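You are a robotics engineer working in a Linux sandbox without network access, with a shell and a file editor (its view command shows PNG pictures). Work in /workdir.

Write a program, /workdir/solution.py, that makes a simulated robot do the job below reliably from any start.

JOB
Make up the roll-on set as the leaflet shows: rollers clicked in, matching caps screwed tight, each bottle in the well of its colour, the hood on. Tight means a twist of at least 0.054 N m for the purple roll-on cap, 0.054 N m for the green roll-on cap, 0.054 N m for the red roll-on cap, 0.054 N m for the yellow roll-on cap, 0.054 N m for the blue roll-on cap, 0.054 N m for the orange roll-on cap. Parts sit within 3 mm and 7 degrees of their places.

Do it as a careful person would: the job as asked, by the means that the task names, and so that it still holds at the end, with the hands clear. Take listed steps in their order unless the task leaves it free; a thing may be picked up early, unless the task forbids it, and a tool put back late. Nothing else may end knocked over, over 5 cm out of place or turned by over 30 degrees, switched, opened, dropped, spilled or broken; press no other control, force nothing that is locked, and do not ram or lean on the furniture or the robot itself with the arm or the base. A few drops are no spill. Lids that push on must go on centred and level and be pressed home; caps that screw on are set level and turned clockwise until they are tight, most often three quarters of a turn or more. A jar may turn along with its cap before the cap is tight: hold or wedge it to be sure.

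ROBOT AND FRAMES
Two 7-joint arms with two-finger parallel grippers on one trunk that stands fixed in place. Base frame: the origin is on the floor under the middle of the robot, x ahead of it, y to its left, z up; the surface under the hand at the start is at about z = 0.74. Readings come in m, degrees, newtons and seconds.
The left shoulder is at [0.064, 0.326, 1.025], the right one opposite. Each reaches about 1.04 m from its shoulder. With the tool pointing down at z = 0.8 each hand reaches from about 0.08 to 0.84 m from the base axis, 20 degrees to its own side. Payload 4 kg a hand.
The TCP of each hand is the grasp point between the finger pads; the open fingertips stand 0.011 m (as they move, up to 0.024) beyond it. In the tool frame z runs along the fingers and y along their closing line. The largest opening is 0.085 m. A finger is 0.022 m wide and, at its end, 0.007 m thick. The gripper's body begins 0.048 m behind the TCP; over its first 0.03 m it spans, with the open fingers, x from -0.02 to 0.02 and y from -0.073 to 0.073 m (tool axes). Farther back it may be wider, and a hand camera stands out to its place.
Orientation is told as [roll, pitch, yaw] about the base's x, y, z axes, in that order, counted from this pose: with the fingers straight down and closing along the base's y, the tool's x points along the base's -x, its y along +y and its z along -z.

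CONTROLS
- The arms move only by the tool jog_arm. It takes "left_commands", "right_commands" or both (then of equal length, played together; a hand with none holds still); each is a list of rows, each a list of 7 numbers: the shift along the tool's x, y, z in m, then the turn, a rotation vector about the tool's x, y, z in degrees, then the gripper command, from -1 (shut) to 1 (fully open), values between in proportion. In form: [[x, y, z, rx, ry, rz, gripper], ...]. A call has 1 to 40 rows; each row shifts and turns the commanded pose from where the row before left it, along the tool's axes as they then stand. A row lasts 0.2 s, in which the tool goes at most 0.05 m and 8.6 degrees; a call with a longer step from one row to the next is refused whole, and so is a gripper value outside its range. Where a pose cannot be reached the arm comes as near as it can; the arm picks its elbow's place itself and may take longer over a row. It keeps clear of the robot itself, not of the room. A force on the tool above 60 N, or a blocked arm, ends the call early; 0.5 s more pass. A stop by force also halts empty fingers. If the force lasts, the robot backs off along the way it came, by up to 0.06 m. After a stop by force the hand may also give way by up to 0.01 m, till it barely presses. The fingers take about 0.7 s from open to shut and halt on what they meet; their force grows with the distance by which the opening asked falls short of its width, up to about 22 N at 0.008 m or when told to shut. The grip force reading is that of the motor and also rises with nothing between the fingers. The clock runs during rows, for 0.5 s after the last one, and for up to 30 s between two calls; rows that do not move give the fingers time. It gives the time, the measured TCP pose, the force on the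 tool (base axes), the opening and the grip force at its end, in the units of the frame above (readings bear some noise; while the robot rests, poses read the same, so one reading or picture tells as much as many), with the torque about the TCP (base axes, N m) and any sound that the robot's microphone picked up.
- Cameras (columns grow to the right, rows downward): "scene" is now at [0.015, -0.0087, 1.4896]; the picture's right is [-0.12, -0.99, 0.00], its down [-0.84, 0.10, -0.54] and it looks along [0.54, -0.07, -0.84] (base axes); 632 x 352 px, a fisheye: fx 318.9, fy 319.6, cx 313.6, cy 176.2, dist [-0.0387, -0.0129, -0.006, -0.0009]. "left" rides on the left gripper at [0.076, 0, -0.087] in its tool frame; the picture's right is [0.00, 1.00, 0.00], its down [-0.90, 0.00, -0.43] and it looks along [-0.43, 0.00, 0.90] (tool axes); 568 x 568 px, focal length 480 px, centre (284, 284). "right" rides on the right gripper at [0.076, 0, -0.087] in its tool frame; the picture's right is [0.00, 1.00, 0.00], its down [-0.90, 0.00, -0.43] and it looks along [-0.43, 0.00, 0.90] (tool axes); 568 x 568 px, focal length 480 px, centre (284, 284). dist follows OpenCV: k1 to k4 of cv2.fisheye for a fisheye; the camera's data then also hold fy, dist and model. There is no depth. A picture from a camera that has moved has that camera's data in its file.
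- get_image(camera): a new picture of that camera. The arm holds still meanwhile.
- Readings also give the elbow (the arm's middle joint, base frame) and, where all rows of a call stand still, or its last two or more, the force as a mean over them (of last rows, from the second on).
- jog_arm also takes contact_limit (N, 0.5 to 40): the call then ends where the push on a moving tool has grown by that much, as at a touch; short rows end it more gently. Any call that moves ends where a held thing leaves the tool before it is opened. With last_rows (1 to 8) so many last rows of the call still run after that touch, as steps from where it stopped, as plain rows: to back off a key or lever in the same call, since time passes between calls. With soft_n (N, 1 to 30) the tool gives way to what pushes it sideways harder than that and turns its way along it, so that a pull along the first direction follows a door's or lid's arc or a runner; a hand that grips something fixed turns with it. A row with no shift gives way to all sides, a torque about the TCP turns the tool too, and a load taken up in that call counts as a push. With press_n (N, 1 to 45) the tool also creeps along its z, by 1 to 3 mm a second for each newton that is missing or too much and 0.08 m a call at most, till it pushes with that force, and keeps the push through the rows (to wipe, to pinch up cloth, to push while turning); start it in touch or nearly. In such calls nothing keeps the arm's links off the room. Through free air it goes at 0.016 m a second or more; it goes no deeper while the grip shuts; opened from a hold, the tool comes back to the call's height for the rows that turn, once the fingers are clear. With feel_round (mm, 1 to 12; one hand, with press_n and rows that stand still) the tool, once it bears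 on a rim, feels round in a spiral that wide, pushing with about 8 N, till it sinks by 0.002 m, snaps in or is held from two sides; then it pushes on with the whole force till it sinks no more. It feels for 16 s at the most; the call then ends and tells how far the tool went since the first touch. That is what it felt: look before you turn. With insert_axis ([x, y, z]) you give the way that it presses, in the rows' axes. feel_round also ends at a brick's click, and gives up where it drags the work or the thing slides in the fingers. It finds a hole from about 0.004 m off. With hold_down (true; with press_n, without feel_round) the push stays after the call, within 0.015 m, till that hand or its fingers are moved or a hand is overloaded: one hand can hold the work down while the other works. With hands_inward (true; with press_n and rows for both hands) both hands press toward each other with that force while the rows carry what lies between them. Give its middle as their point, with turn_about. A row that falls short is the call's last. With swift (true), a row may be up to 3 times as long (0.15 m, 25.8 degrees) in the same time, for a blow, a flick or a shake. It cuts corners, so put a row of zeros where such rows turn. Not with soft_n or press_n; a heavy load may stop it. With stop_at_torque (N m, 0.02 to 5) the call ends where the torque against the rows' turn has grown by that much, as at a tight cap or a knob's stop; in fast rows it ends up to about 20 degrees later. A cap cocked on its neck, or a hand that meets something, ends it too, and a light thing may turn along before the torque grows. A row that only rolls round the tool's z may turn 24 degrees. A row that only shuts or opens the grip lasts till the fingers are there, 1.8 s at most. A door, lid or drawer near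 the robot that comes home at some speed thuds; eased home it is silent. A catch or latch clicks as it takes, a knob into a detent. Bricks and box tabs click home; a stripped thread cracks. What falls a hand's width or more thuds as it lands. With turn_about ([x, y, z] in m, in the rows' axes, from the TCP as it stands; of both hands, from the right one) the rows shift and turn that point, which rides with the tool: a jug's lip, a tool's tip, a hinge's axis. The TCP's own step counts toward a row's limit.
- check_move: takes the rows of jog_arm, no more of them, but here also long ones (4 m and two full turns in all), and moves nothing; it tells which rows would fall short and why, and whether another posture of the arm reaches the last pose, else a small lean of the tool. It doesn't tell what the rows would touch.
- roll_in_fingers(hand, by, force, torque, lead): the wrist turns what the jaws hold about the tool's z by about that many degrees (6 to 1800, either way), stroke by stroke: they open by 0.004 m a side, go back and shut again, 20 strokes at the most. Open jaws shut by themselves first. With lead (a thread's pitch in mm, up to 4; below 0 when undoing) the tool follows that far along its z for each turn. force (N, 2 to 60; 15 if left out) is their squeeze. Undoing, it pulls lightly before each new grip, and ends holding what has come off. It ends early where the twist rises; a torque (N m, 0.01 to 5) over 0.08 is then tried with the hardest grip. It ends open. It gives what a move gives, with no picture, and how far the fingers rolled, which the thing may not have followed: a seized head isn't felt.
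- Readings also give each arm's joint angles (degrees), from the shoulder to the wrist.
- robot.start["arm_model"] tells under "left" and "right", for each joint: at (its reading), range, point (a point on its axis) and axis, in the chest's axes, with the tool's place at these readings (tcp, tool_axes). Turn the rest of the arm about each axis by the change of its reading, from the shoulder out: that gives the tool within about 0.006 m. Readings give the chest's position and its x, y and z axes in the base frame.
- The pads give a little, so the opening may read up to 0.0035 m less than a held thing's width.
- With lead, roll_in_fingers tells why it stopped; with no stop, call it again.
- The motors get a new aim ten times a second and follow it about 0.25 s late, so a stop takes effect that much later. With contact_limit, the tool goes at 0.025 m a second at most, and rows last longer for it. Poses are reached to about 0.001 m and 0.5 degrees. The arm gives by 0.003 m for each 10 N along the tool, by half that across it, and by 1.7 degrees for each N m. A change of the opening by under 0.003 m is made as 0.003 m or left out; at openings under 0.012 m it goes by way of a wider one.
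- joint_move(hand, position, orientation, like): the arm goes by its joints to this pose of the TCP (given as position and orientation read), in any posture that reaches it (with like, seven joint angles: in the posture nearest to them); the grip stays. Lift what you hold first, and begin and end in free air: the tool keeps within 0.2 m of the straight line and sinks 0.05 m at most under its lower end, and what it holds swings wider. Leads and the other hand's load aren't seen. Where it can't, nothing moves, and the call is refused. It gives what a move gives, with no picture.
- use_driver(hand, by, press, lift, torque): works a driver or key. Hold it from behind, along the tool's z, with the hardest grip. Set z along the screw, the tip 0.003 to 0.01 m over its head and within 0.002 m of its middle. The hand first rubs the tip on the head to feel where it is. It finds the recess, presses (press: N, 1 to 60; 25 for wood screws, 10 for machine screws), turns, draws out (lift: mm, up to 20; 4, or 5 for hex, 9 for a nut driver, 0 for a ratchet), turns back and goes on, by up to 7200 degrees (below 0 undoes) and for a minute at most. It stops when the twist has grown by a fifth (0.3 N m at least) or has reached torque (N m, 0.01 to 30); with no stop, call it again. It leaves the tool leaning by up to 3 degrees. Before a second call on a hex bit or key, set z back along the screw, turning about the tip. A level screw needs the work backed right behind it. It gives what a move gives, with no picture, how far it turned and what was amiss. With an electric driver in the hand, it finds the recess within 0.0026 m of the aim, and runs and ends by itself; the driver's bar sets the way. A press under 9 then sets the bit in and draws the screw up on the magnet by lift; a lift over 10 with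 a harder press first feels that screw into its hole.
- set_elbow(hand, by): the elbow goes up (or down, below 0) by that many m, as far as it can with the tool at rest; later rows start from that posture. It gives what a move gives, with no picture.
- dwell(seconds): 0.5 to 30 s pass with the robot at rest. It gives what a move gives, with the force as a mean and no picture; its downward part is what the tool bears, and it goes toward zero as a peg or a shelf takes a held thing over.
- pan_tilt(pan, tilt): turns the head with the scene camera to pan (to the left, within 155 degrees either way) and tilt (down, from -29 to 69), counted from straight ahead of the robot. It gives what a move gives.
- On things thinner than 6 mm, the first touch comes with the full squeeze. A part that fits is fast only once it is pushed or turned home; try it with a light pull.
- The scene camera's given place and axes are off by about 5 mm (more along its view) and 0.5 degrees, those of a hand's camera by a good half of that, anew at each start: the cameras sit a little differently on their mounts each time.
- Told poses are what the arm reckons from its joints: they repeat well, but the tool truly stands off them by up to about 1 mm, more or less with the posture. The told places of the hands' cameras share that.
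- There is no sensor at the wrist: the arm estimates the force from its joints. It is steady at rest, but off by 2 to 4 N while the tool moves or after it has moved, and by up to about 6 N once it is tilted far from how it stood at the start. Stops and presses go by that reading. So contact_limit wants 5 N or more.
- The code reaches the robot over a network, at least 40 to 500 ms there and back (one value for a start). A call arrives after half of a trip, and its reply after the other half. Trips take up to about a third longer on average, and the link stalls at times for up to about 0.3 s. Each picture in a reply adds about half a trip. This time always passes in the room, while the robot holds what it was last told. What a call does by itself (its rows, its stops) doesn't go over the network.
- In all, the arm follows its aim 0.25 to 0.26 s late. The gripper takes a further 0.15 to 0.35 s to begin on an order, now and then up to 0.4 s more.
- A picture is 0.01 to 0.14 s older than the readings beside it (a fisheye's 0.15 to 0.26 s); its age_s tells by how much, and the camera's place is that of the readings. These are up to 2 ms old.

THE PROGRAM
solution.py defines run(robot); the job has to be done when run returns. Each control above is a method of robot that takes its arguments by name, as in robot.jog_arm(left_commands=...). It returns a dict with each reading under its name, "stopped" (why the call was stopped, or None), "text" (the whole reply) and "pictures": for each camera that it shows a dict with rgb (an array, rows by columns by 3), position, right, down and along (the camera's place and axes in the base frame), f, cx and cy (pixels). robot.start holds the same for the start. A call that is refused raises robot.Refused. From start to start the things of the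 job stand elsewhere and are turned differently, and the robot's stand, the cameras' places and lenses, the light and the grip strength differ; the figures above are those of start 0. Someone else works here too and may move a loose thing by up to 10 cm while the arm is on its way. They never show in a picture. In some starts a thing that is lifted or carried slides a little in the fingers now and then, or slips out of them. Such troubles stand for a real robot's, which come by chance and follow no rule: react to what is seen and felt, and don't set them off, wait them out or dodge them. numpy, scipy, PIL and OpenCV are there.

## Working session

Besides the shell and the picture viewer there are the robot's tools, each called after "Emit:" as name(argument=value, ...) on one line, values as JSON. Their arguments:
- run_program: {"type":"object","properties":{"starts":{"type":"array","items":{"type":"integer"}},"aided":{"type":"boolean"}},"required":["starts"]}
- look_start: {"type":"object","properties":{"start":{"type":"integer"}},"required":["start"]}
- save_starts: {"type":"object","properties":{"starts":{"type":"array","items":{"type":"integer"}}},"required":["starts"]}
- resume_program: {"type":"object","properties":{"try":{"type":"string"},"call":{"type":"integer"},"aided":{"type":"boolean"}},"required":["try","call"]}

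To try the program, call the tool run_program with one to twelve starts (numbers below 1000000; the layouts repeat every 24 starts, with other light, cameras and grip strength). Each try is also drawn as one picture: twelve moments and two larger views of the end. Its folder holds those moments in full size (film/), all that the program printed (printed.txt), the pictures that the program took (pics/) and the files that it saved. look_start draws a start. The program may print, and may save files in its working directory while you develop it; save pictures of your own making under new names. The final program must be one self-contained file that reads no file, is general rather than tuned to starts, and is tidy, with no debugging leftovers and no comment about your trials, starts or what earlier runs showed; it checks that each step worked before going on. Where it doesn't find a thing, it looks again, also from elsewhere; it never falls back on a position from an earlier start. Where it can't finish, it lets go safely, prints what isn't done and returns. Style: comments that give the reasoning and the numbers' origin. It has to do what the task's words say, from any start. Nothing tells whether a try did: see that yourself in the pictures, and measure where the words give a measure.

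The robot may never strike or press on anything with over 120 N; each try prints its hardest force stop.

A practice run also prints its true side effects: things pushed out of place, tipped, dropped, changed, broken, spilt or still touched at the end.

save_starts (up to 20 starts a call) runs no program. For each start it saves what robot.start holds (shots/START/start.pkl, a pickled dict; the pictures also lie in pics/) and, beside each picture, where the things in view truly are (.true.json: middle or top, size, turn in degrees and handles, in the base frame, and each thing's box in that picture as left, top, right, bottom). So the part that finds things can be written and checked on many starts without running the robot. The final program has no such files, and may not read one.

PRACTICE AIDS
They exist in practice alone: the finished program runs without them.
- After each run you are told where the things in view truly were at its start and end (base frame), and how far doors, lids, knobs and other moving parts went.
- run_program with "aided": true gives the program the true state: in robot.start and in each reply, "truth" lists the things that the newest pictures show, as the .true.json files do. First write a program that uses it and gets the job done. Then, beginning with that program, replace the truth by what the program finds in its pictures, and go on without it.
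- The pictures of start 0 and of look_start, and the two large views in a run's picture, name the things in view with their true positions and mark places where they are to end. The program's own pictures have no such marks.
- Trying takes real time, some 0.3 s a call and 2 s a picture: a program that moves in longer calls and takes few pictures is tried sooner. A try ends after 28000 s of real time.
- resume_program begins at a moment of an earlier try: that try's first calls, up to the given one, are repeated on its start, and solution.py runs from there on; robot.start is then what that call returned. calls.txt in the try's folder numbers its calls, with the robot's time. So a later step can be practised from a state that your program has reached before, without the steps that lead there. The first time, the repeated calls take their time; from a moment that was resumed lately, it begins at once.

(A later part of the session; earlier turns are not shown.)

```bash
cd /workdir; cat src/20_room.py src/40_arm.py
```

```text
# ---------------------------------------------------------------- what stands on the table

# Round parts: radius, and the ends along their own z. A bottle's origin is its bottom,
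# a roller's the shoulder that seats on the neck, a cap's its open end.
ROUND = {"bottle": (0.010, 0.0, BOTTLE_HEIGHT), "roller": (0.00665, -0.007, 0.012), "cap": (0.0098, 0.0, 0.025)}
BOXES = {"plinth": PLINTH, "block": BLOCK, "hood": HOOD}


class Thing:
    """A part of the set. A box has its origin in the middle of its bottom and x along its length."""

    def __init__(self, kind, pose, colour=None):
        self.kind, self.pose, self.colour = kind, pose, colour
        # How surely it is known which way round the part lies.
        self.lead = 0.0
        # Fitted: in its place in the set. Fast: clicked in or screwed tight.
        self.fitted = self.fast = False

    def __str__(self):
        return f"{self.colour} {self.kind}" if self.colour else self.kind

    @property
    def middle(self):
        low, high = ROUND[self.kind][1:] if self.kind in ROUND else (0, BOXES[self.kind][2])
        return self.pose.p + self.pose.R[:, 2] * (low + high) / 2

    @property
    def lies(self):
        return abs(self.pose.R[2, 2]) < 0.5

    def points(self):
        """Its skin, in its own axes."""
        if self.kind in BOXES:
            return box_points(BOXES[self.kind], 0.03)
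        radius, low, high = ROUND[self.kind]
        return np.vstack([ring(radius, z, 8) for z in np.linspace(low, high, 4)])

    def distance(self, points):
        own = self.pose.inverse().apply(points)
        if self.kind in ROUND:
            radius, low, high = ROUND[self.kind]
            out = np.c_[np.hypot(own[:, 0], own[:, 1]) - radius, np.maximum(low - own[:, 2], own[:, 2] - high)]
        else:
            half = np.array(BOXES[self.kind]) / 2
            out = abs(own - half * UP) - half
        gap = np.linalg.norm(np.maximum(out, 0), axis=1) + np.minimum(out.max(1), 0)
        if self.kind == "hood":
            knob = np.linalg.norm(own - UP * (HOOD[2] + KNOB_HEIGHT / 2), axis=1) - KNOB_HEIGHT * 0.8
            gap = np.minimum(gap, knob)
        return gap


# The part of the table that is searched and mapped: x range, y range.
AREA = ((0.22, 0.96), (-0.66, 0.54))
VOXEL = 0.005


class Room:
    """The set's parts, and the distance to everything else: leaflets, holders, other kits."""

    def __init__(self):
        self.things = []
        self.foreign = None
        self.table = None

    def all(self, kind, colour=None):
        return [t for t in self.things if t.kind == kind and colour in (None, t.colour)]

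    def one(self, kind, colour=None):
        return next(iter(self.all(kind, colour)), None)

    def fitted(self, kind, colour=None):
        return next((t for t in self.all(kind, colour) if t.fitted), None)

    def move_set(self, motion):
        for thing in self.things:
            if thing.fitted:
                thing.pose = motion @ thing.pose

    def on_table(self, points):
        cells = (points[:, :2] - [AREA[0][0], AREA[1][0]]) / VOXEL
        return ndimage.map_coordinates(self.table.astype(np.uint8), cells.T, order=0).all()

    def set_heights(self, heights):
        """Takes a map of the foreign things' heights over the table, one cell a voxel."""
        filled = heights[:, :, None] > (np.arange(80) + 0.5) * VOXEL
        self.foreign = ndimage.distance_transform_edt(~filled).astype(np.float32) * VOXEL - VOXEL / 2

    def clearance(self, points, skip=()):
        """The least distance from the points to anything but the table top and the things skipped."""
        least = 0.2
        if self.foreign is not None:
            cells = (points - [AREA[0][0], AREA[1][0], TABLE + VOXEL / 2]) / VOXEL
            least = min(least, ndimage.map_coordinates(self.foreign, cells.T, order=1, mode="nearest").min())
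        low = points[points[:, 2] < TABLE + 0.2]
        if len(low):
            corners = low.min(0), low.max(0)
            for thing in self.things:
                away = np.linalg.norm(thing.middle - np.clip(thing.middle, *corners))
                if thing not in skip and away - (0.04 if thing.kind in ROUND else 0.13) < least:
                    least = min(least, thing.distance(low).min())
        return least


# ---------------------------------------------------------------- the arms

FULL_OPENING = 0.085
# Room that a travelling hand leaves around itself: the arm's simple model is off by up to 16 mm.
TRAVEL_ROOM = 0.025
# It also stays above the height of a bottle, since someone may have moved one.
TRAVEL_FLOOR = TABLE + BOTTLE_HEIGHT + 0.012


class Dropped(Trouble):
    """The thing in the fingers has left them."""


class Refusal(Trouble):
    """The robot would not do a call."""


class Link:
    """The robot, its latest readings and how many snaps it has heard."""

    def __init__(self, robot):
        self.robot = robot
        self.readings = robot.start
        self.snaps = 0

    def call(self, control, **arguments):
        try:
            reply = getattr(self.robot, control)(**arguments)
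        except self.robot.Refused as refusal:
            raise Refusal(f"{control} was refused: {refusal}")
        if "left_position" in reply:
            self.readings = reply
        self.snaps += any("heard" in line and ("snap" in line or "click" in line) for line in reply["text"].split("\n"))
        return reply


class Arm:
    def __init__(self, link, room, name):
        self.link, self.room, self.name = link, room, name
        self.side = 1 if name == "left" else -1
        self.chain = Chain(link.robot.start, name)
        self.order = self.width
        # The thing in the fingers, its pose in the tool's frame, and the tool's pose and opening when it was taken.
        self.load = None
        self.grasp = None
        self.taken_at = None
        self.held_width = 0.0
        picture = link.robot.start["pictures"][name]
        told = Pose(picture["position"], np.array([picture["right"], picture["down"], picture["along"]]).T)
        mount = self.pose.inverse() @ told
        self.camera = Camera(Pose(mount.p, Rotation.from_matrix(mount.R).as_matrix()), picture)

    def reading(self, name):
        return np.array(self.link.readings[f"{self.name}_{name}"], float)

    @property
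    def pose(self):
        return Pose(self.reading("position"), axes_from_angles(self.reading("orientation")))

    @property
    def joints(self):
        return self.reading("joint angles")

    @property
    def width(self):
        return float(self.reading("width"))

    def load_points(self):
        """What the load hides from the camera, in the tool's frame. The hood is clear."""
        return self.grasp.apply(self.load.points()) if self.load and self.load.kind != "hood" else None

    def look(self, at_load=False):
        """A view of the room, without what the load hides; or one of the load, in the frame SLIDING."""
        picture = self.link.call("get_image", camera=self.name)["pictures"][self.name]
        if at_load:
            return View(picture["rgb"], self.camera, SLIDING, self.width)
        return View(picture["rgb"], self.camera, self.pose, self.width, self.load_points())

    def run_rows(self, rows, **options):
        grip = min(1.0, 2 * self.order / FULL_OPENING - 1)
        rows = [[float(v) for v in row] + [grip] for row in rows]
        for first in range(0, len(rows), 40):
            reply = self.link.call("jog_arm", **{self.name + "_commands": rows[first:first + 40]}, **options)
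            self.check_load()
            if reply["stopped"]:
                break
        return reply

    def check_load(self):
        if self.load and self.width < self.held_width - 0.004:
            thing, self.load = self.load, None
            raise Dropped(f"the {thing} slipped out of the fingers")

    def open(self, width):
        if self.load:
            self.load.pose, self.load = self.pose @ self.grasp, None
        if width != self.order:
            self.order = width
            self.run_rows([[0] * 6])

    def shut(self):
        self.order = 0.0
        self.run_rows([[0] * 6])

    def jog(self, goal, step=0.03, **options):
        """A straight move. It is counted from the measured pose, so each one takes out the last one's error.
        The row at rest on its end makes the readings fit a picture taken after it."""
        here = self.pose
        shift = here.R.T @ (goal.p - here.p)
        spin = Rotation.from_matrix(here.R.T @ goal.R).as_rotvec(degrees=True)
        count = max(1, math.ceil(max(np.linalg.norm(shift) / step, np.linalg.norm(spin) / 6)))
        rows = [[*Rotation.from_rotvec(-spin * i / count, degrees=True).apply(shift / count), *spin / count]
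                for i in range(count)]
        return self.run_rows(rows + [[0] * 6], **options)

    def shift(self, by, **options):
        return self.jog(self.pose + by, **options)

    def creep(self, goal, way=-UP):
        """Arrives within 0.7 mm across the way: the joints stick by 1 mm, but alike in short steps along one way."""
        for short in (0.004, 0.002, 0.0):
            self.jog(goal + -short * way)
        # The ends of the block show an error in the hand's heading too.
        points = self.grasp.apply(self.load.points()) if self.load else np.zeros((1, 3))
        for _ in range(4):
            if np.linalg.norm(np.cross(self.pose.apply(points) - goal.apply(points), way), axis=1).max() > 0.0007:
                self.jog(goal)

    def feel_along(self, goal, way, distance):
        """Comes to the goal along a way, ready to stop at a touch, and creeps the last millimetres."""
        self.jog(goal + -distance * way)
        for _ in range(2):
            if not self.jog(goal + -0.006 * way, step=0.005, contact_limit=8)["stopped"]:
                break
        if np.linalg.norm(self.pose.p - goal.p) > 0.009:
            self.jog(goal + -distance * way)
            raise Trouble(f"the {self.name} hand met something")
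        self.creep(goal, way)

    def feel_table(self):
        """Touches the table with the fingertips and gives its height as the arm reckons it.
        The force reading is rough, so the touch is made twice."""
        goal = self.pose + -0.008 * UP
        for _ in range(2):
            self.jog(goal, step=0.001, contact_limit=5)
        height = self.pose.apply(hand_points(self.width))[:, 2].min()
        if abs(height - TABLE) > 0.004:
            raise Trouble(f"the {self.name} hand does not feel the table")
        return height

    def skin(self):
        points = hand_points(self.width)
        return np.vstack([points, self.grasp.apply(self.load.points())]) if self.load else points

    def room_at(self, pose):
        points = pose.apply(self.skin())
        return min(points[:, 2].min() - TABLE, self.room.clearance(points, [self.load]))

    def can_hover(self, pose, room=0.012):
        return self.chain.posture(pose) is not None and self.room_at(pose) > room

    def travel_margin(self, points):
        """By how much the points of a travelling hand have more room than it needs."""
        return min(points[:, 2].min() - TRAVEL_FLOOR, self.room.clearance(points, [self.load]) - TRAVEL_ROOM)

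    def clear_above(self, pose):
        """The lowest pose straight above from which the hand can travel, so that a part which slips has not far to fall."""
        best, most, skin = pose, -math.inf, self.skin()
        for rise in np.arange(0, 0.25, 0.015):
            raised = self.chain.within_reach(pose + UP * rise) if rise else pose
            margin = self.travel_margin(raised.apply(skin))
            if margin > most + 0.002 and (not rise or self.chain.posture(raised) is not None):
                best, most = raised, margin
            if most > 0.012:
                break
        return best

    def margins_along(self, postures):
        """By how much the worst of these postures keeps each rule of travel: it has room, is off the trunk,
        stays over the table and not far above it, and holds an open bottle or a box about upright."""
        elbow, wrist, tcp, axes = self.chain.forward(postures)
        upright = self.load and self.load.kind in ("bottle", "block", "hood") and not self.load.lies
        yield self.chain.off_trunk(elbow, wrist, tcp).min()
        yield min(tcp[:, 0].min() - 0.25, 0.55 - abs(tcp[:, 1] - self.side * 0.05).max())
        yield TABLE + (0.4 if self.load else 0.6) - tcp[:, 2].max()
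        yield (axes @ self.grasp.R[:, 2])[:, 2].min() - 0.8 if upright else 0.0
        yield self.travel_margin((self.skin() @ axes.transpose(0, 2, 1) + tcp[:, None]).reshape(-1, 3))

    def routes(self, last, chance):
        """Clear paths from the present posture to another, as rows of joint angles: the direct one, ones on which
        the shoulder lifts the arm more and more, and ones that go round by chance."""
        first = self.joints
        share = np.linspace(0, 1, int(abs(last - first).max() / 3) + 12)[:, None]
        direct = first + share * (last - first)
        lifting = -np.sign(direct[:, 1:2]) * np.eye(7)[1] * np.minimum(1, abs(direct[:, 1:2]) / 25)
        bulge = np.minimum(1, 5 * np.minimum(share, 1 - share))
        least = [min(0.0, margin - 0.004) for margin in self.margins_along([first, last])]
        detours = [lifting * angle for angle in (0, 4, 8, 13, 19, 25)]
        detours += [lifting * chance.uniform(0, 25) + chance.normal(0, spread, 7) for spread in np.linspace(5, 40, 300)]
        for detour in detours:
            path = direct + bulge * detour
            in_range = (abs(path[1:-1]) < self.chain.limit - 1).all() and path[:, 3].min() > 3
            if in_range and all(margin >= bound for margin, bound in zip(self.margins_along(path), least)):
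                yield path

    def legs(self, path):
        """Cuts a path where turning the joints evenly would leave it, or would take the tool further
        from a straight line than joint_move allows."""
        start, ends, tcp = 0, [], self.chain.forward(path)[2]
        while start < len(path) - 1:
            for end in range(len(path) - 1, start, -1):
                share, part = np.linspace(0, 1, end - start + 1)[:, None], slice(start, end + 1)
                strays = abs(path[start] + share * (path[end] - path[start]) - path[part]).max()
                off_line = np.linalg.norm(tcp[start] + share * (tcp[end] - tcp[start]) - tcp[part], axis=1).max()
                if strays < 1.5 and off_line < 0.06 and tcp[part, 2].min() > min(tcp[start, 2], tcp[end, 2]) - 0.025:
                    break
            ends.append(path[end])
            start = end
        return ends

    def follow(self, path, end):
        """Goes along a path by the joints; false if the robot refuses a leg, which then has moved nothing."""
        for joints in self.legs(path):
            _, _, tcp, axes = self.chain.forward(joints)
            pose = end if np.array_equal(joints, path[-1]) else Pose(tcp[0], axes[0])
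            try:
                self.link.call("joint_move", hand=self.name, position=[float(v) for v in pose.p],
                               orientation=angles_from_axes(pose.R), like=[float(v) for v in joints])
            except Refusal:
                return False
            self.check_load()
        return True

    def travel(self, goal):
        """Up, across and down."""
        start, end = self.clear_above(self.pose), self.clear_above(goal)
        if np.linalg.norm(start.p - self.pose.p) > 0.002:
            self.jog(start)
        last = self.chain.posture(end, self.chain.posture(goal))
        if last is None:
            raise Trouble(f"the {self.name} hand does not reach")
        for refused in range(8):
            paths = self.routes(last, np.random.default_rng(refused))
            path = next(itertools.islice(paths, refused * 2, None), None)
            if path is not None and self.follow(path, end):
                break
        else:
            raise Trouble(f"no clear way for the {self.name} hand")
        self.jog(goal)
        if np.linalg.norm(self.pose.p - goal.p) > 0.008:
            raise Trouble(f"the {self.name} hand did not arrive")

    def step_over(self, goal):
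        """A short move that keeps the posture: straight if that is clear, else as little higher as it takes."""
        start = self.pose
        least = min(0.008, self.room_at(start), self.room_at(goal)) - 0.001
        for height in min(start.p[2], goal.p[2]) + np.arange(0, 0.15, 0.015):
            first, last = (pose + UP * max(0, height - pose.p[2]) for pose in (start, goal))
            if all(self.room_at(Pose(p, goal.R)) > least for p in np.linspace(first.p, last.p, 12)):
                break
        else:
            raise Trouble(f"no clear way for the {self.name} hand")
        for pose in (first, last):
            if min(np.linalg.norm(pose.p - end.p) for end in (start, goal)) > 0.001:
                self.jog(self.chain.within_reach(pose))
        self.jog(goal)

    def viewpoint(self, target, heading, tilt, distance):
        """The pose that has the target in the middle of the picture. At a tilt of 25 the camera looks straight down."""
        axes = tool_axes(heading, tilt)
        return Pose(target - axes @ self.camera.mount.apply(UP * distance), axes)

    def view_of(self, target, choices):
        """A view of the target from the first (heading, tilt, distance) that is free and within reach, or None."""
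        for choice in choices:
            pose = self.viewpoint(target, *choice)
            if self.can_hover(pose, 0.02):
                self.travel(pose)
                return self.look()
        return None

    def view_pair(self, goal, target, across, apart=0.07):
        """Two views of the target's points, from a hand's width before the goal pose and from either side.
        They give depth too, and they share the arm's small errors with the move that follows."""
        clear = (~self.camera.blind(self.width, self.load_points())).astype(np.float32)
        best, most = None, 0.0
        stands = ((0.075, 0.01), (0.075, -0.02), (0.11, -0.02), (0.075, 0.03), (0.11, 0.03), (0.075, 0.08), (0.075, 0.13))
        for (back, lift), middle in itertools.product(stands, (0.0, -0.5, 0.5)):
            hover = goal + (UP * lift - goal.R[:, 2] * back)
            poses = [self.chain.within_reach(hover + across * apart * (middle + share)) for share in (-0.5, 0.5)]
            shown = min(np.nan_to_num(sample(clear, self.camera.project(pose, target))).mean() for pose in poses)
            if shown > most + 0.1 and all(self.can_hover(pose) for pose in poses):
                best, most = poses, shown
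        if best is None:
            raise Trouble(f"the {self.name} hand has no room to look")
        self.travel(best[0])
        views = [self.look()]
        self.step_over(best[1])
        return views + [self.look()]

    def park(self):
        """High up on its own side, out of the other arm's way and out of its pictures."""
        rest = Pose([0.33, self.side * 0.47, TABLE + 0.3], tool_axes(self.side * 20, 15))
        if np.linalg.norm(self.pose.p - rest.p) > 0.02:
            self.travel(rest)
```

```bash
cd /workdir; cat src/50_plan.py
```

```text
# ---------------------------------------------------------------- grips

# For each kind: its width between the pads, the opening that goes round it, and two heights along its
# own z: the fingertips stay above the first, so that the part can go in, and the pads hold the second.
GRIPS = {"block": (BLOCK[1], 0.054, 0.014, 0.022), "bottle": (0.020, 0.032, 0.028, 0.038),
         "roller": (0.0133, 0.025, 0.0005, 0.004), "cap": (0.0196, 0.031, 0.003, 0.0125),
         "hood": (2 * KNOB_RADIUS, 0.032, HOOD[2] + 0.003, HOOD[2] + 0.013)}
# The arm comes to a height within 1 mm.
TABLE_GAP = 0.001
# The fingers let go by this much: there are only 15 mm between two bottles of the set.
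RELEASE = 0.007


class Grip:
    """A way to take a thing. Turned is counted from the axis of a lying part and from the length of a box.
    A grip that only fetches a thing need not leave it free to go into the set."""

    def __init__(self, thing, fetch, turned, tilt, roll=0):
        self.thing, self.fetch, self.turned, self.tilt, self.roll = thing, fetch, turned, tilt, roll
        self.width, self.opening, self.lowest, self.held = GRIPS[thing.kind]
        if thing.lies and turned % 180:
            radius, low, high = ROUND[thing.kind]
            self.width = float(abs(level_way(turned)) @ [2 * radius, high - low, 0])
            self.opening, self.held = min(self.width + 0.01, FULL_OPENING), (low + high) / 2

    def pose(self):
        """The tool's pose for the thing as it is now, or None if the pads would hold too little of it."""
        thing = self.thing
        heading = self.turned + (heading_of(thing.pose.R[:, 2]) if thing.lies else thing.pose.yaw * (thing.kind in BOXES))
        axes, way, tip = tool_axes(heading, self.tilt, self.roll), level_way(heading), tip_length(self.width)
        centre = thing.pose.apply(UP * self.held)
        if thing.pose.R[2, 2] > 0.5:
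            floor = thing.pose.p[2] + self.lowest
        else:
            floor = thing.pose.apply(thing.points())[:, 2].min() + TABLE_GAP
        side = self.opening / 2 + 0.007
        corner = (lattice((-0.011, 0.011), (-side, side), (tip, tip), 1.0) @ axes[2]).min()
        tcp = centre - axes[:, 2] * (centre[2] + corner - floor) / axes[2, 2]
        # The stretch of a level line through the held place that the pads cover.
        along = np.arange(-0.04, 0.04, 0.0005)
        line = (centre + np.outer(along, way) - tcp) @ axes
        covered = along[(abs(line[:, 0]) <= 0.011) & (line[:, 2] < tip - 0.001)]
        if len(covered) < 12:
            return None
        if thing.lies and not self.fetch:
            tcp = tcp + thing.pose.R[:, 2] * (self.lowest - self.held + 0.011 / abs(axes[:, 0] @ way))
        else:
            tcp = tcp - way * covered.mean()
        return Pose(tcp, axes) if (centre - tcp) @ axes[:, 2] < tip - 0.002 else None


def grip_choices(thing, fetch):
    """Grips, and how little each is liked. A lying part is best taken leaning toward its top: when it is set
    upright, the hand then points a little down and clears the table. The pads reach less far round it
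    for that, which the thin roller can spare least. A part that is hemmed in can be fetched by its ends or askew."""
    if thing.lies:
        best = -3 if fetch or thing.kind == "roller" else -12
        for turned, lean, roll in itertools.product((0, 180), (-40, -30, -20, -12, -7, -3, 0, 10, 20, 30, 40), (0, 5, -5, 9, -9)):
            yield Grip(thing, fetch, turned, lean if turned == 0 else -lean, roll), ((lean - best) / 12) ** 2 + (roll / 3) ** 2
        for turned, tilt in itertools.product(range(0, 360, 18), range(-40, 51, 10)):
            if fetch and turned % 180:
                yield Grip(thing, fetch, turned, tilt), 4 + (tilt / 20) ** 2 + 3 * math.sin(math.radians(2 * turned)) ** 2
    elif thing.kind == "block":
        for turned, tilt in itertools.product((0, 180), range(-40, 41, 10)):
            yield Grip(thing, fetch, turned, tilt), (tilt / 15) ** 2
    else:
        for turned, tilt in itertools.product(range(0, 360, 15), range(0, 61, 10)):
            yield Grip(thing, fetch, turned, tilt), (tilt / 15) ** 2


def as_held(thing, tool):
    """The thing's pose in the tool's frame. A round part is spun so that its y is the closing line."""
    grasp = tool.inverse() @ thing.pose
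    return grasp @ Pose([0, 0, 0], turn("z", heading_of(grasp.R[1]) - 90)) if thing.kind in ROUND else grasp


def pose_cost(arm, pose, opening, skip, backs):
    """How awkward and how tight a pose is, also when drawn back along the fingers; infinite if it cannot be."""
    joints = arm.chain.posture(pose)
    if joints is None or (pose.R @ arm.camera.mount.R)[2, 2] > -0.3:
        return math.inf
    hand = hand_points(opening)
    heights = pose.apply(hand)[:, 2] - TABLE
    if heights.min() < 0 or heights[hand[:, 2] < -0.045].min() < 0.012:
        return math.inf
    points = np.vstack([pose.apply(hand - UP * back) for back in backs])
    room = arm.room.clearance(points, skip)
    if room < 0.0005:
        return math.inf
    cost = arm.chain.strain(joints) / 2 + (max(0, arm.chain.stretch(pose) - arm.chain.reach + 0.02) / 0.007) ** 2
    if room < 0.008:
        # The set's bottles are known better than the rest, and they give way in their wells.
        rest = arm.room.clearance(points, [*skip, *(t for t in arm.room.things if t.fitted and t.kind in ROUND)])
        cost += (max(0, 0.003 - room) / 0.001) ** 2 + (max(0, 0.008 - rest) / 0.002) ** 2
    return cost


def ending_cost(arm, pose, opening, skip):
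    """At the set the closing line is to be level, and the hand is not to lie along the row of bottles."""
    along_row = pose.R[:, 2] @ arm.room.one("plinth").pose.R[:, 0]
    return pose_cost(arm, pose, opening, skip, (0.0, 0.06)) + (pose.R[2, 1] / 0.15) ** 2 + (along_row / 0.35) ** 2


class Plan:
    """Which arm takes a thing with which grip, and the pose in which it is to end. The cheaper plan is the lesser."""

    def __init__(self, cost=math.inf, arm=None, grip=None, goal=None):
        self.cost, self.arm, self.grip, self.goal = cost, arm, grip, goal
        self.thing = grip and grip.thing
        self.aside = grip and grip.fetch

    def __lt__(self, other):
        return self.cost < other.cost


def plan_move(arms, thing, goals, skip, shake, fetch=False):
    """The best way to take a thing and bring it to one of the goals; its cost is infinite if there is none.
    Shake adds chance to the costs, so that a step which has failed is not done in the same way again."""
    chance = np.random.default_rng(round(shake * 100))
    picks = []
    for (grip, dislike), arm in itertools.product(grip_choices(thing, fetch), arms):
        tool = grip.pose()
        if tool is not None:
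            cost = dislike + pose_cost(arm, tool, grip.opening, [thing], (0.0, 0.025, 0.06)) + shake * chance.random()
            picks.append((cost, arm, grip, as_held(thing, tool)))
    spins = [Pose([0, 0, 0], turn("z", a)) for a in (range(0, 360, 10) if thing.kind in ROUND else [0])]
    goals = [goal @ spin for goal in goals for spin in spins]
    best, endings = Plan(), {}
    for cost, arm, grip, grasp in sorted(picks, key=lambda pick: pick[0]):
        if cost >= best.cost:
            break
        key = (arm, *np.round(grasp.R, 3).ravel())
        if key not in endings:
            tools = [goal @ grasp.inverse() for goal in goals]
            endings[key] = [ending_cost(arm, tool, grip.width + RELEASE, [thing, *skip]) + shake * chance.random()
                            if abs(tool.R[2, 1]) < 0.25 else math.inf for tool in tools]
        if cost + min(endings[key], default=math.inf) < best.cost:
            best = Plan(cost + min(endings[key]), arm, grip, goals[np.argmin(endings[key])])
    return best
```

```bash
cd /workdir; sed -n 1,290p src/60_job.py
```

```text
# ---------------------------------------------------------------- the job

# For each kind: how far it goes into its place, and how much too high it may end.
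# The latter allows for a part that has slid down in the fingers by 3 mm.
FITS = {"block": (RECESS_DEPTH, 0.0055), "bottle": (WELL_DEPTH, 0.012), "roller": (0.007, 0.0057),
        "cap": (0.0165, 0.006), "hood": (0.081, 0.01)}
# A cap that rests on its thread has its open end this far above the bottle's bottom; two turns take it 5 mm down.
CAP_REST, CAP_TRAVEL, THREAD_PITCH = 0.0575, 0.005, 2.6
# The job asks for 0.054 N m. The wrist's reading is rough, so nearly twice that is given.
TIGHT = 0.1
# A true part's outline has a contrast of 0.35 or more.
SEEN = 0.25
# A plan that costs this much has a finger within 2 mm of something, or a joint at its end.
AWKWARD = 10.0
# What it costs to move a thing twice.
DETOUR = 4.0


class Job:
    def __init__(self, robot):
        self.link, self.room = Link(robot), Room()
        self.arms = [Arm(self.link, self.room, name) for name in ("left", "right")]
        self.calibrated = False
        self.wells = {}
        self.surveys = 0
        self.shake = 0.0
        # Places where a close look did not find the part that was thought to be there.
        self.doubts = []

    def alone(self, arm):
        for other in self.arms:
            if other is not arm:
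                other.park()

    def need(self, kind, colour=None):
        thing = self.room.one(kind, colour)
        if thing is None:
            raise Trouble(f"the {Thing(kind, None, colour)} is nowhere to be seen")
        return thing

    def besides(self, *things):
        """All other parts but those in the hands."""
        return [t for t in self.room.things if t not in things and t not in [arm.load for arm in self.arms]]

    # ------------------------------------------------------------ taking stock

    def sweep(self):
        """Overlapping views straight down on the table, each time from other places."""
        views, axes = [], tool_axes(0, 25.5)
        aside = level_way(137.5 * self.surveys) * 0.035 * (self.surveys > 0)
        self.surveys += 1
        for arm, ys in zip(self.arms, ((0.36, 0.22, 0.08), (-0.47, -0.33, -0.19, -0.05))):
            self.alone(arm)
            arm.open(FULL_OPENING)
            for row, x in enumerate((0.44, 0.58, 0.72)):
                for y in ys[::(-1) ** row]:
                    arm.travel(Pose(aside + [x, y, TABLE + 0.38] - axes @ arm.camera.mount.p, axes))
                    views.append(arm.look())
        return views

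    def find_set(self, views):
        """Finds the set again."""
        room, plinth = self.room, self.room.fitted("plinth")
        sighting = Sighting(facing(views, plinth.middle, 4), SHAPES["plinth"], "walnut", self.besides(plinth))
        found = sighting.refine(plinth.pose, 0.008, 3.0)
        if sighting.contrast(found) < SEEN * 0.6:
            matches = find_box(views, "plinth", [])
            if not matches:
                raise Trouble("the plinth is nowhere to be seen")
            found = max(matches, key=lambda match: match[1])[0].pose
        room.move_set(found @ plinth.pose.inverse())

    def missed(self, views):
        """The parts that are not seen at their places in the set."""
        for thing in self.room.things:
            if thing.fitted and thing.kind in ROUND:
                near = facing(views, thing.middle, 6)
                if thing.kind == "bottle":
                    colour, shown = label_colour(near, thing)
                    seen = colour == thing.colour and shown > 0.05
                else:
                    sighting = sight_of(near[:4], thing, [])
                    seen = thing.fast or sighting.contrast(sighting.refine(thing.pose, 0.003, 0.0)) > SEEN * 0.6
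                if not seen:
                    yield thing

    def take_stock(self, views):
        """Finds every part that is not in the set, and maps what else is on the table.
        A part that is missed in the set counts as out of it only if it is found elsewhere."""
        room = self.room
        room.things = [thing for thing in room.things if thing.fitted]
        room.table = table_cells(views)
        missed = list(self.missed(views))

        def trust(match):
            return match[1] * 0.6 ** sum(np.linalg.norm(match[0].middle - place) < 0.01 for place in self.doubts)

        def keep(find, kind, colour=None, count=1):
            wanted = count - len(room.all(kind, colour))
            doubtful = [thing for thing in missed if thing in room.all(kind, colour)]
            for thing, score in sorted(find(wanted + len(doubtful)) if wanted or doubtful else [], key=trust, reverse=True):
                apart = all(np.linalg.norm(thing.middle - other.middle) > 0.01 for other in room.things)
                if score > SEEN and apart and thing.colour == colour and wanted + len(doubtful) > 0:
                    room.things.append(thing)
                    wanted -= 1
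                    if wanted < 0:
                        room.things.remove(doubtful.pop())
                        wanted = 0

        for kind in ("block", "plinth", "hood"):
            keep(lambda _: find_box(views, kind, room.things), kind)
        for colour in COLOURS:
            keep(lambda count: find_round(views, "cap", colour, room.things, count), "cap", colour)
        bottles = functools.cache(lambda: find_round(views, "bottle", None, room.things, 7 - len(room.all("bottle"))))
        for colour in COLOURS:
            keep(lambda _: bottles(), "bottle", colour)
        keep(lambda count: find_round(views, "roller", None, room.things, count), "roller", count=len(COLOURS))
        room.set_heights(foreign_heights(views, room.things))

    def calibrate_cameras(self, views):
        """Each camera looks at the block from all four sides."""
        block = self.need("block")
        for arm in self.arms[::-1]:
            self.alone(arm)
            choices = [[(block.pose.yaw + side + off, tilt, 0.21) for off in (0, 20, -20) for tilt in (0, 12, 25, 38, 50)]
                       for side in (0, 90, 180, 270)]
            around = [view for view in (arm.view_of(block.middle, choice) for choice in choices) if view]
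            far = facing([view for view in views if view.camera is arm.camera], block.middle, 2)
            block.pose = calibrate(arm.camera, around + far, block.pose)
        self.calibrated = True

    def survey(self):
        views = self.sweep()
        if not self.calibrated:
            learn_wood(views)
            self.take_stock(views)
            self.calibrate_cameras(views)
        if self.room.fitted("plinth"):
            self.find_set(views)
        self.take_stock(views)
        self.need("hood")
        self.need("plinth").fitted = True

    # ------------------------------------------------------------ taking and putting

    def locate(self, thing, views):
        """Measures a loose part again from close by. A lying one may have rolled or turned a little,
        and a roller's ends are told apart more surely from there."""
        sighting = sight_of(views, thing, self.room.things)
        found = sighting.refine(thing.pose, 0.006, 12.0 if thing.lies else 2.0 * (thing.kind in BOXES), 0.0006)
        if thing.lies and (thing.kind == "roller" or sighting.contrast(found) < 2 * SEEN):
            afresh = Thing(thing.kind, found, thing.colour)
            if rest_on_table(views, afresh, self.besides(thing)) > sighting.contrast(found) + 0.03:
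                found, thing.lead = afresh.pose, 0.0
        seen = sighting.contrast(found) > SEEN * 0.8
        if thing.kind == "bottle" and not seen:
            # In front of the plinth or behind the hood its outline is weak, but its label still shows.
            colour, shown = label_colour(views, Thing("bottle", found))
            seen = colour == thing.colour and shown > 0.35
        if not seen:
            self.doubts.append(thing.middle)
            raise Trouble(f"the {thing} is not where it was")
        thing.pose = found
        if thing.kind == "cap":
            self.weigh_ends(thing, open_end_lead(views, thing))

    @staticmethod
    def weigh_ends(cap, lead):
        """Adds what a view says about a cap's ends to what was known, and turns its pose over if that tips the scale."""
        cap.lead += lead
        if cap.lead < 0:
            cap.pose, cap.lead = turned_over(cap), -cap.lead

    def orient(self, arm, thing):
        """From above, a lying cap's ends look alike and the block's labels do not show: it takes a slanting look."""
        self.alone(arm)
        if thing.kind == "block":
            choices = [[(thing.pose.yaw + side + off, tilt, 0.24) for off in (0, 25, -25) for tilt in (60, -10, 50, 0)]
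                       for side in (90, 270)]
            views = [view for view in (arm.view_of(thing.middle, choice) for choice in choices) if view]
            self.locate(thing, views)
            self.wells, thing.lead = read_block(views, thing), 1.0
        else:
            axis = heading_of(thing.pose.R[:, 2])
            view = arm.view_of(thing.middle, [(axis + side, tilt, 0.18) for tilt in (-5, 55, 5, 45) for side in (0, 180)])
            if view:
                self.locate(thing, [view])

    def pick_up(self, plan):
        """Takes the plan's thing; false if it turns out to lie another way than was planned for."""
        arm, grip, thing = plan.arm, plan.grip, plan.thing
        self.alone(arm)
        arm.open(grip.opening)
        planned, lay = grip.pose(), thing.lies
        self.locate(thing, arm.view_pair(planned, thing.pose.apply(np.vstack(SHAPES[thing.kind])), planned.R[:, 1]))
        tool = grip.pose()
        if tool is None or thing.lies != lay or tool.R[:, 1] @ planned.R[:, 1] < math.cos(math.radians(15)):
            return False
        arm.step_over(tool + -0.06 * tool.R[:, 2])
        arm.feel_along(tool, tool.R[:, 2], 0.03)
        if thing.lies:
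            # An error in height would become one sideways when the part is set upright.
            thing.pose = thing.pose + UP * (arm.feel_table() + ROUND[thing.kind][0] - thing.pose.p[2])
            tool = grip.pose()
            arm.jog(tool)
        arm.shut()
        if not GRIPS[thing.kind][0] - 0.003 < arm.width < grip.width + 0.003:
            raise Trouble(f"the fingers did not get the {thing}")
        # The pads square the part and bring it to their middle.
        grasp = as_held(thing, tool) + tool.R.T @ (tool.p - arm.pose.p) * [1, 0, 1]
        arm.load, arm.grasp, arm.taken_at, arm.held_width = thing, grasp, arm.pose, arm.width
        arm.shift(UP * 0.03, step=0.01)
        return True

    def let_go(self, arm):
        arm.open(min(FULL_OPENING, arm.width + RELEASE))
        arm.jog(arm.chain.within_reach(arm.pose + -0.05 * arm.pose.R[:, 2]), step=0.01)

    def put_down(self, arm, tool):
        """Sets the load on the table, with the tool at about this pose; it may have slid down in the fingers."""
        arm.travel(arm.chain.within_reach(tool + UP * 0.03))
        for _ in range(2):
            arm.jog(tool + -0.002 * UP, step=0.003, contact_limit=6)
        self.let_go(arm)

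    def free_places(self, thing):
        """Roomy poses on the table: for the hood out of the hands' way to the set, for the rest well within reach."""
        room = self.room
        lane = self.need("plinth").pose.apply(lattice((-0.16, 0.16), (-0.4, 0.0), (0.02, 0.02), 0.04))
        places = []
        for (x, y, _), heading in itertools.product(lattice((0.36, 0.72), (-0.44, 0.36), (0, 0), 0.04), (0, 45, 90, -45)):
            if thing.kind in ("roller", "cap"):
                pose = lying(x, y, TABLE + ROUND[thing.kind][0], heading)
            else:
                pose = standing(x, y, TABLE, heading)
            points = pose.apply(thing.points())
            if all(room.on_table(points + 0.04 * way) for way in ring(1.0, 0, 4)):
                worth = min(room.clearance(points, [thing]), 0.07)
                if thing.kind == "hood":
                    worth += min(Thing("hood", pose).distance(lane).min(), 0.06) - 0.01 * np.linalg.norm(pose.p - thing.pose.p)
                else:
                    worth -= 0.1 * abs(x - 0.5) + 0.02 * abs(y)
                places.append((worth, pose))
        best = [pose for _, pose in sorted(places, key=lambda place: -place[0])[:12]]
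        return best + [Pose(pose.p, turn("z", 180) @ pose.R) for pose in best]

    def plan_aside(self, thing):
        return plan_move(self.arms, thing, self.free_places(thing), (), self.shake, fetch=True)

    def put_aside(self, plan):
        if self.pick_up(plan):
            self.put_down(plan.arm, plan.goal @ plan.arm.grasp.inverse())

    def make_room(self, cost, cost_of_step, beside=()):
        """Moves the hood, or a loose part beside the given things, if an awkward step gets easier by that;
        tells whether it did."""
        if cost < AWKWARD:
            return False
        room, best = self.room, None
        for thing in [thing for thing in room.things if not thing.fitted]:
            gaps = [np.linalg.norm(thing.middle - other.middle) for other in beside if other is not thing]
            if thing.kind == "hood" or min(gaps, default=1) < 0.07:
                room.things.remove(thing)
                without = cost_of_step() + DETOUR
                room.things.append(thing)
                if without < cost:
                    plan = self.plan_aside(thing)
                    if without + plan.cost < cost:
                        best, cost = plan, without + plan.cost
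        if best:
            self.put_aside(best)
        return best is not None

    # ------------------------------------------------------------ fitting parts into the set

    def seat(self, kind, colour):
        """The pose that a part has in the set."""
        plinth = self.need("plinth").pose
        if kind in BOXES:
            return plinth + UP * ((BLOCK_SEAT if kind == "block" else HOOD_SEAT) - TABLE)
        if kind == "bottle":
            return plinth @ Pose([self.wells[colour], 0, BOTTLE_SEAT - TABLE])
        return self.room.fitted("bottle", colour).pose + UP * (BOTTLE_HEIGHT if kind == "roller" else CAP_REST)

    def align_set(self, arm, tool, shape, cue, pose, others=()):
        """Looks at one feature of the set from near the tool's pose and moves the whole set with it; gives that motion."""
        whole = shape is SHAPES["plinth"]
        across, apart = (pose.R @ [0.8, 0.6, 0], 0.14) if whole else (tool.R[:, 1], 0.07)
        sighting = Sighting(arm.view_pair(tool, pose.apply(np.vstack(shape)), across, apart), shape, cue, others)
        found = sighting.refine(pose, 0.006, 2.0 * whole, 0.0005)
```

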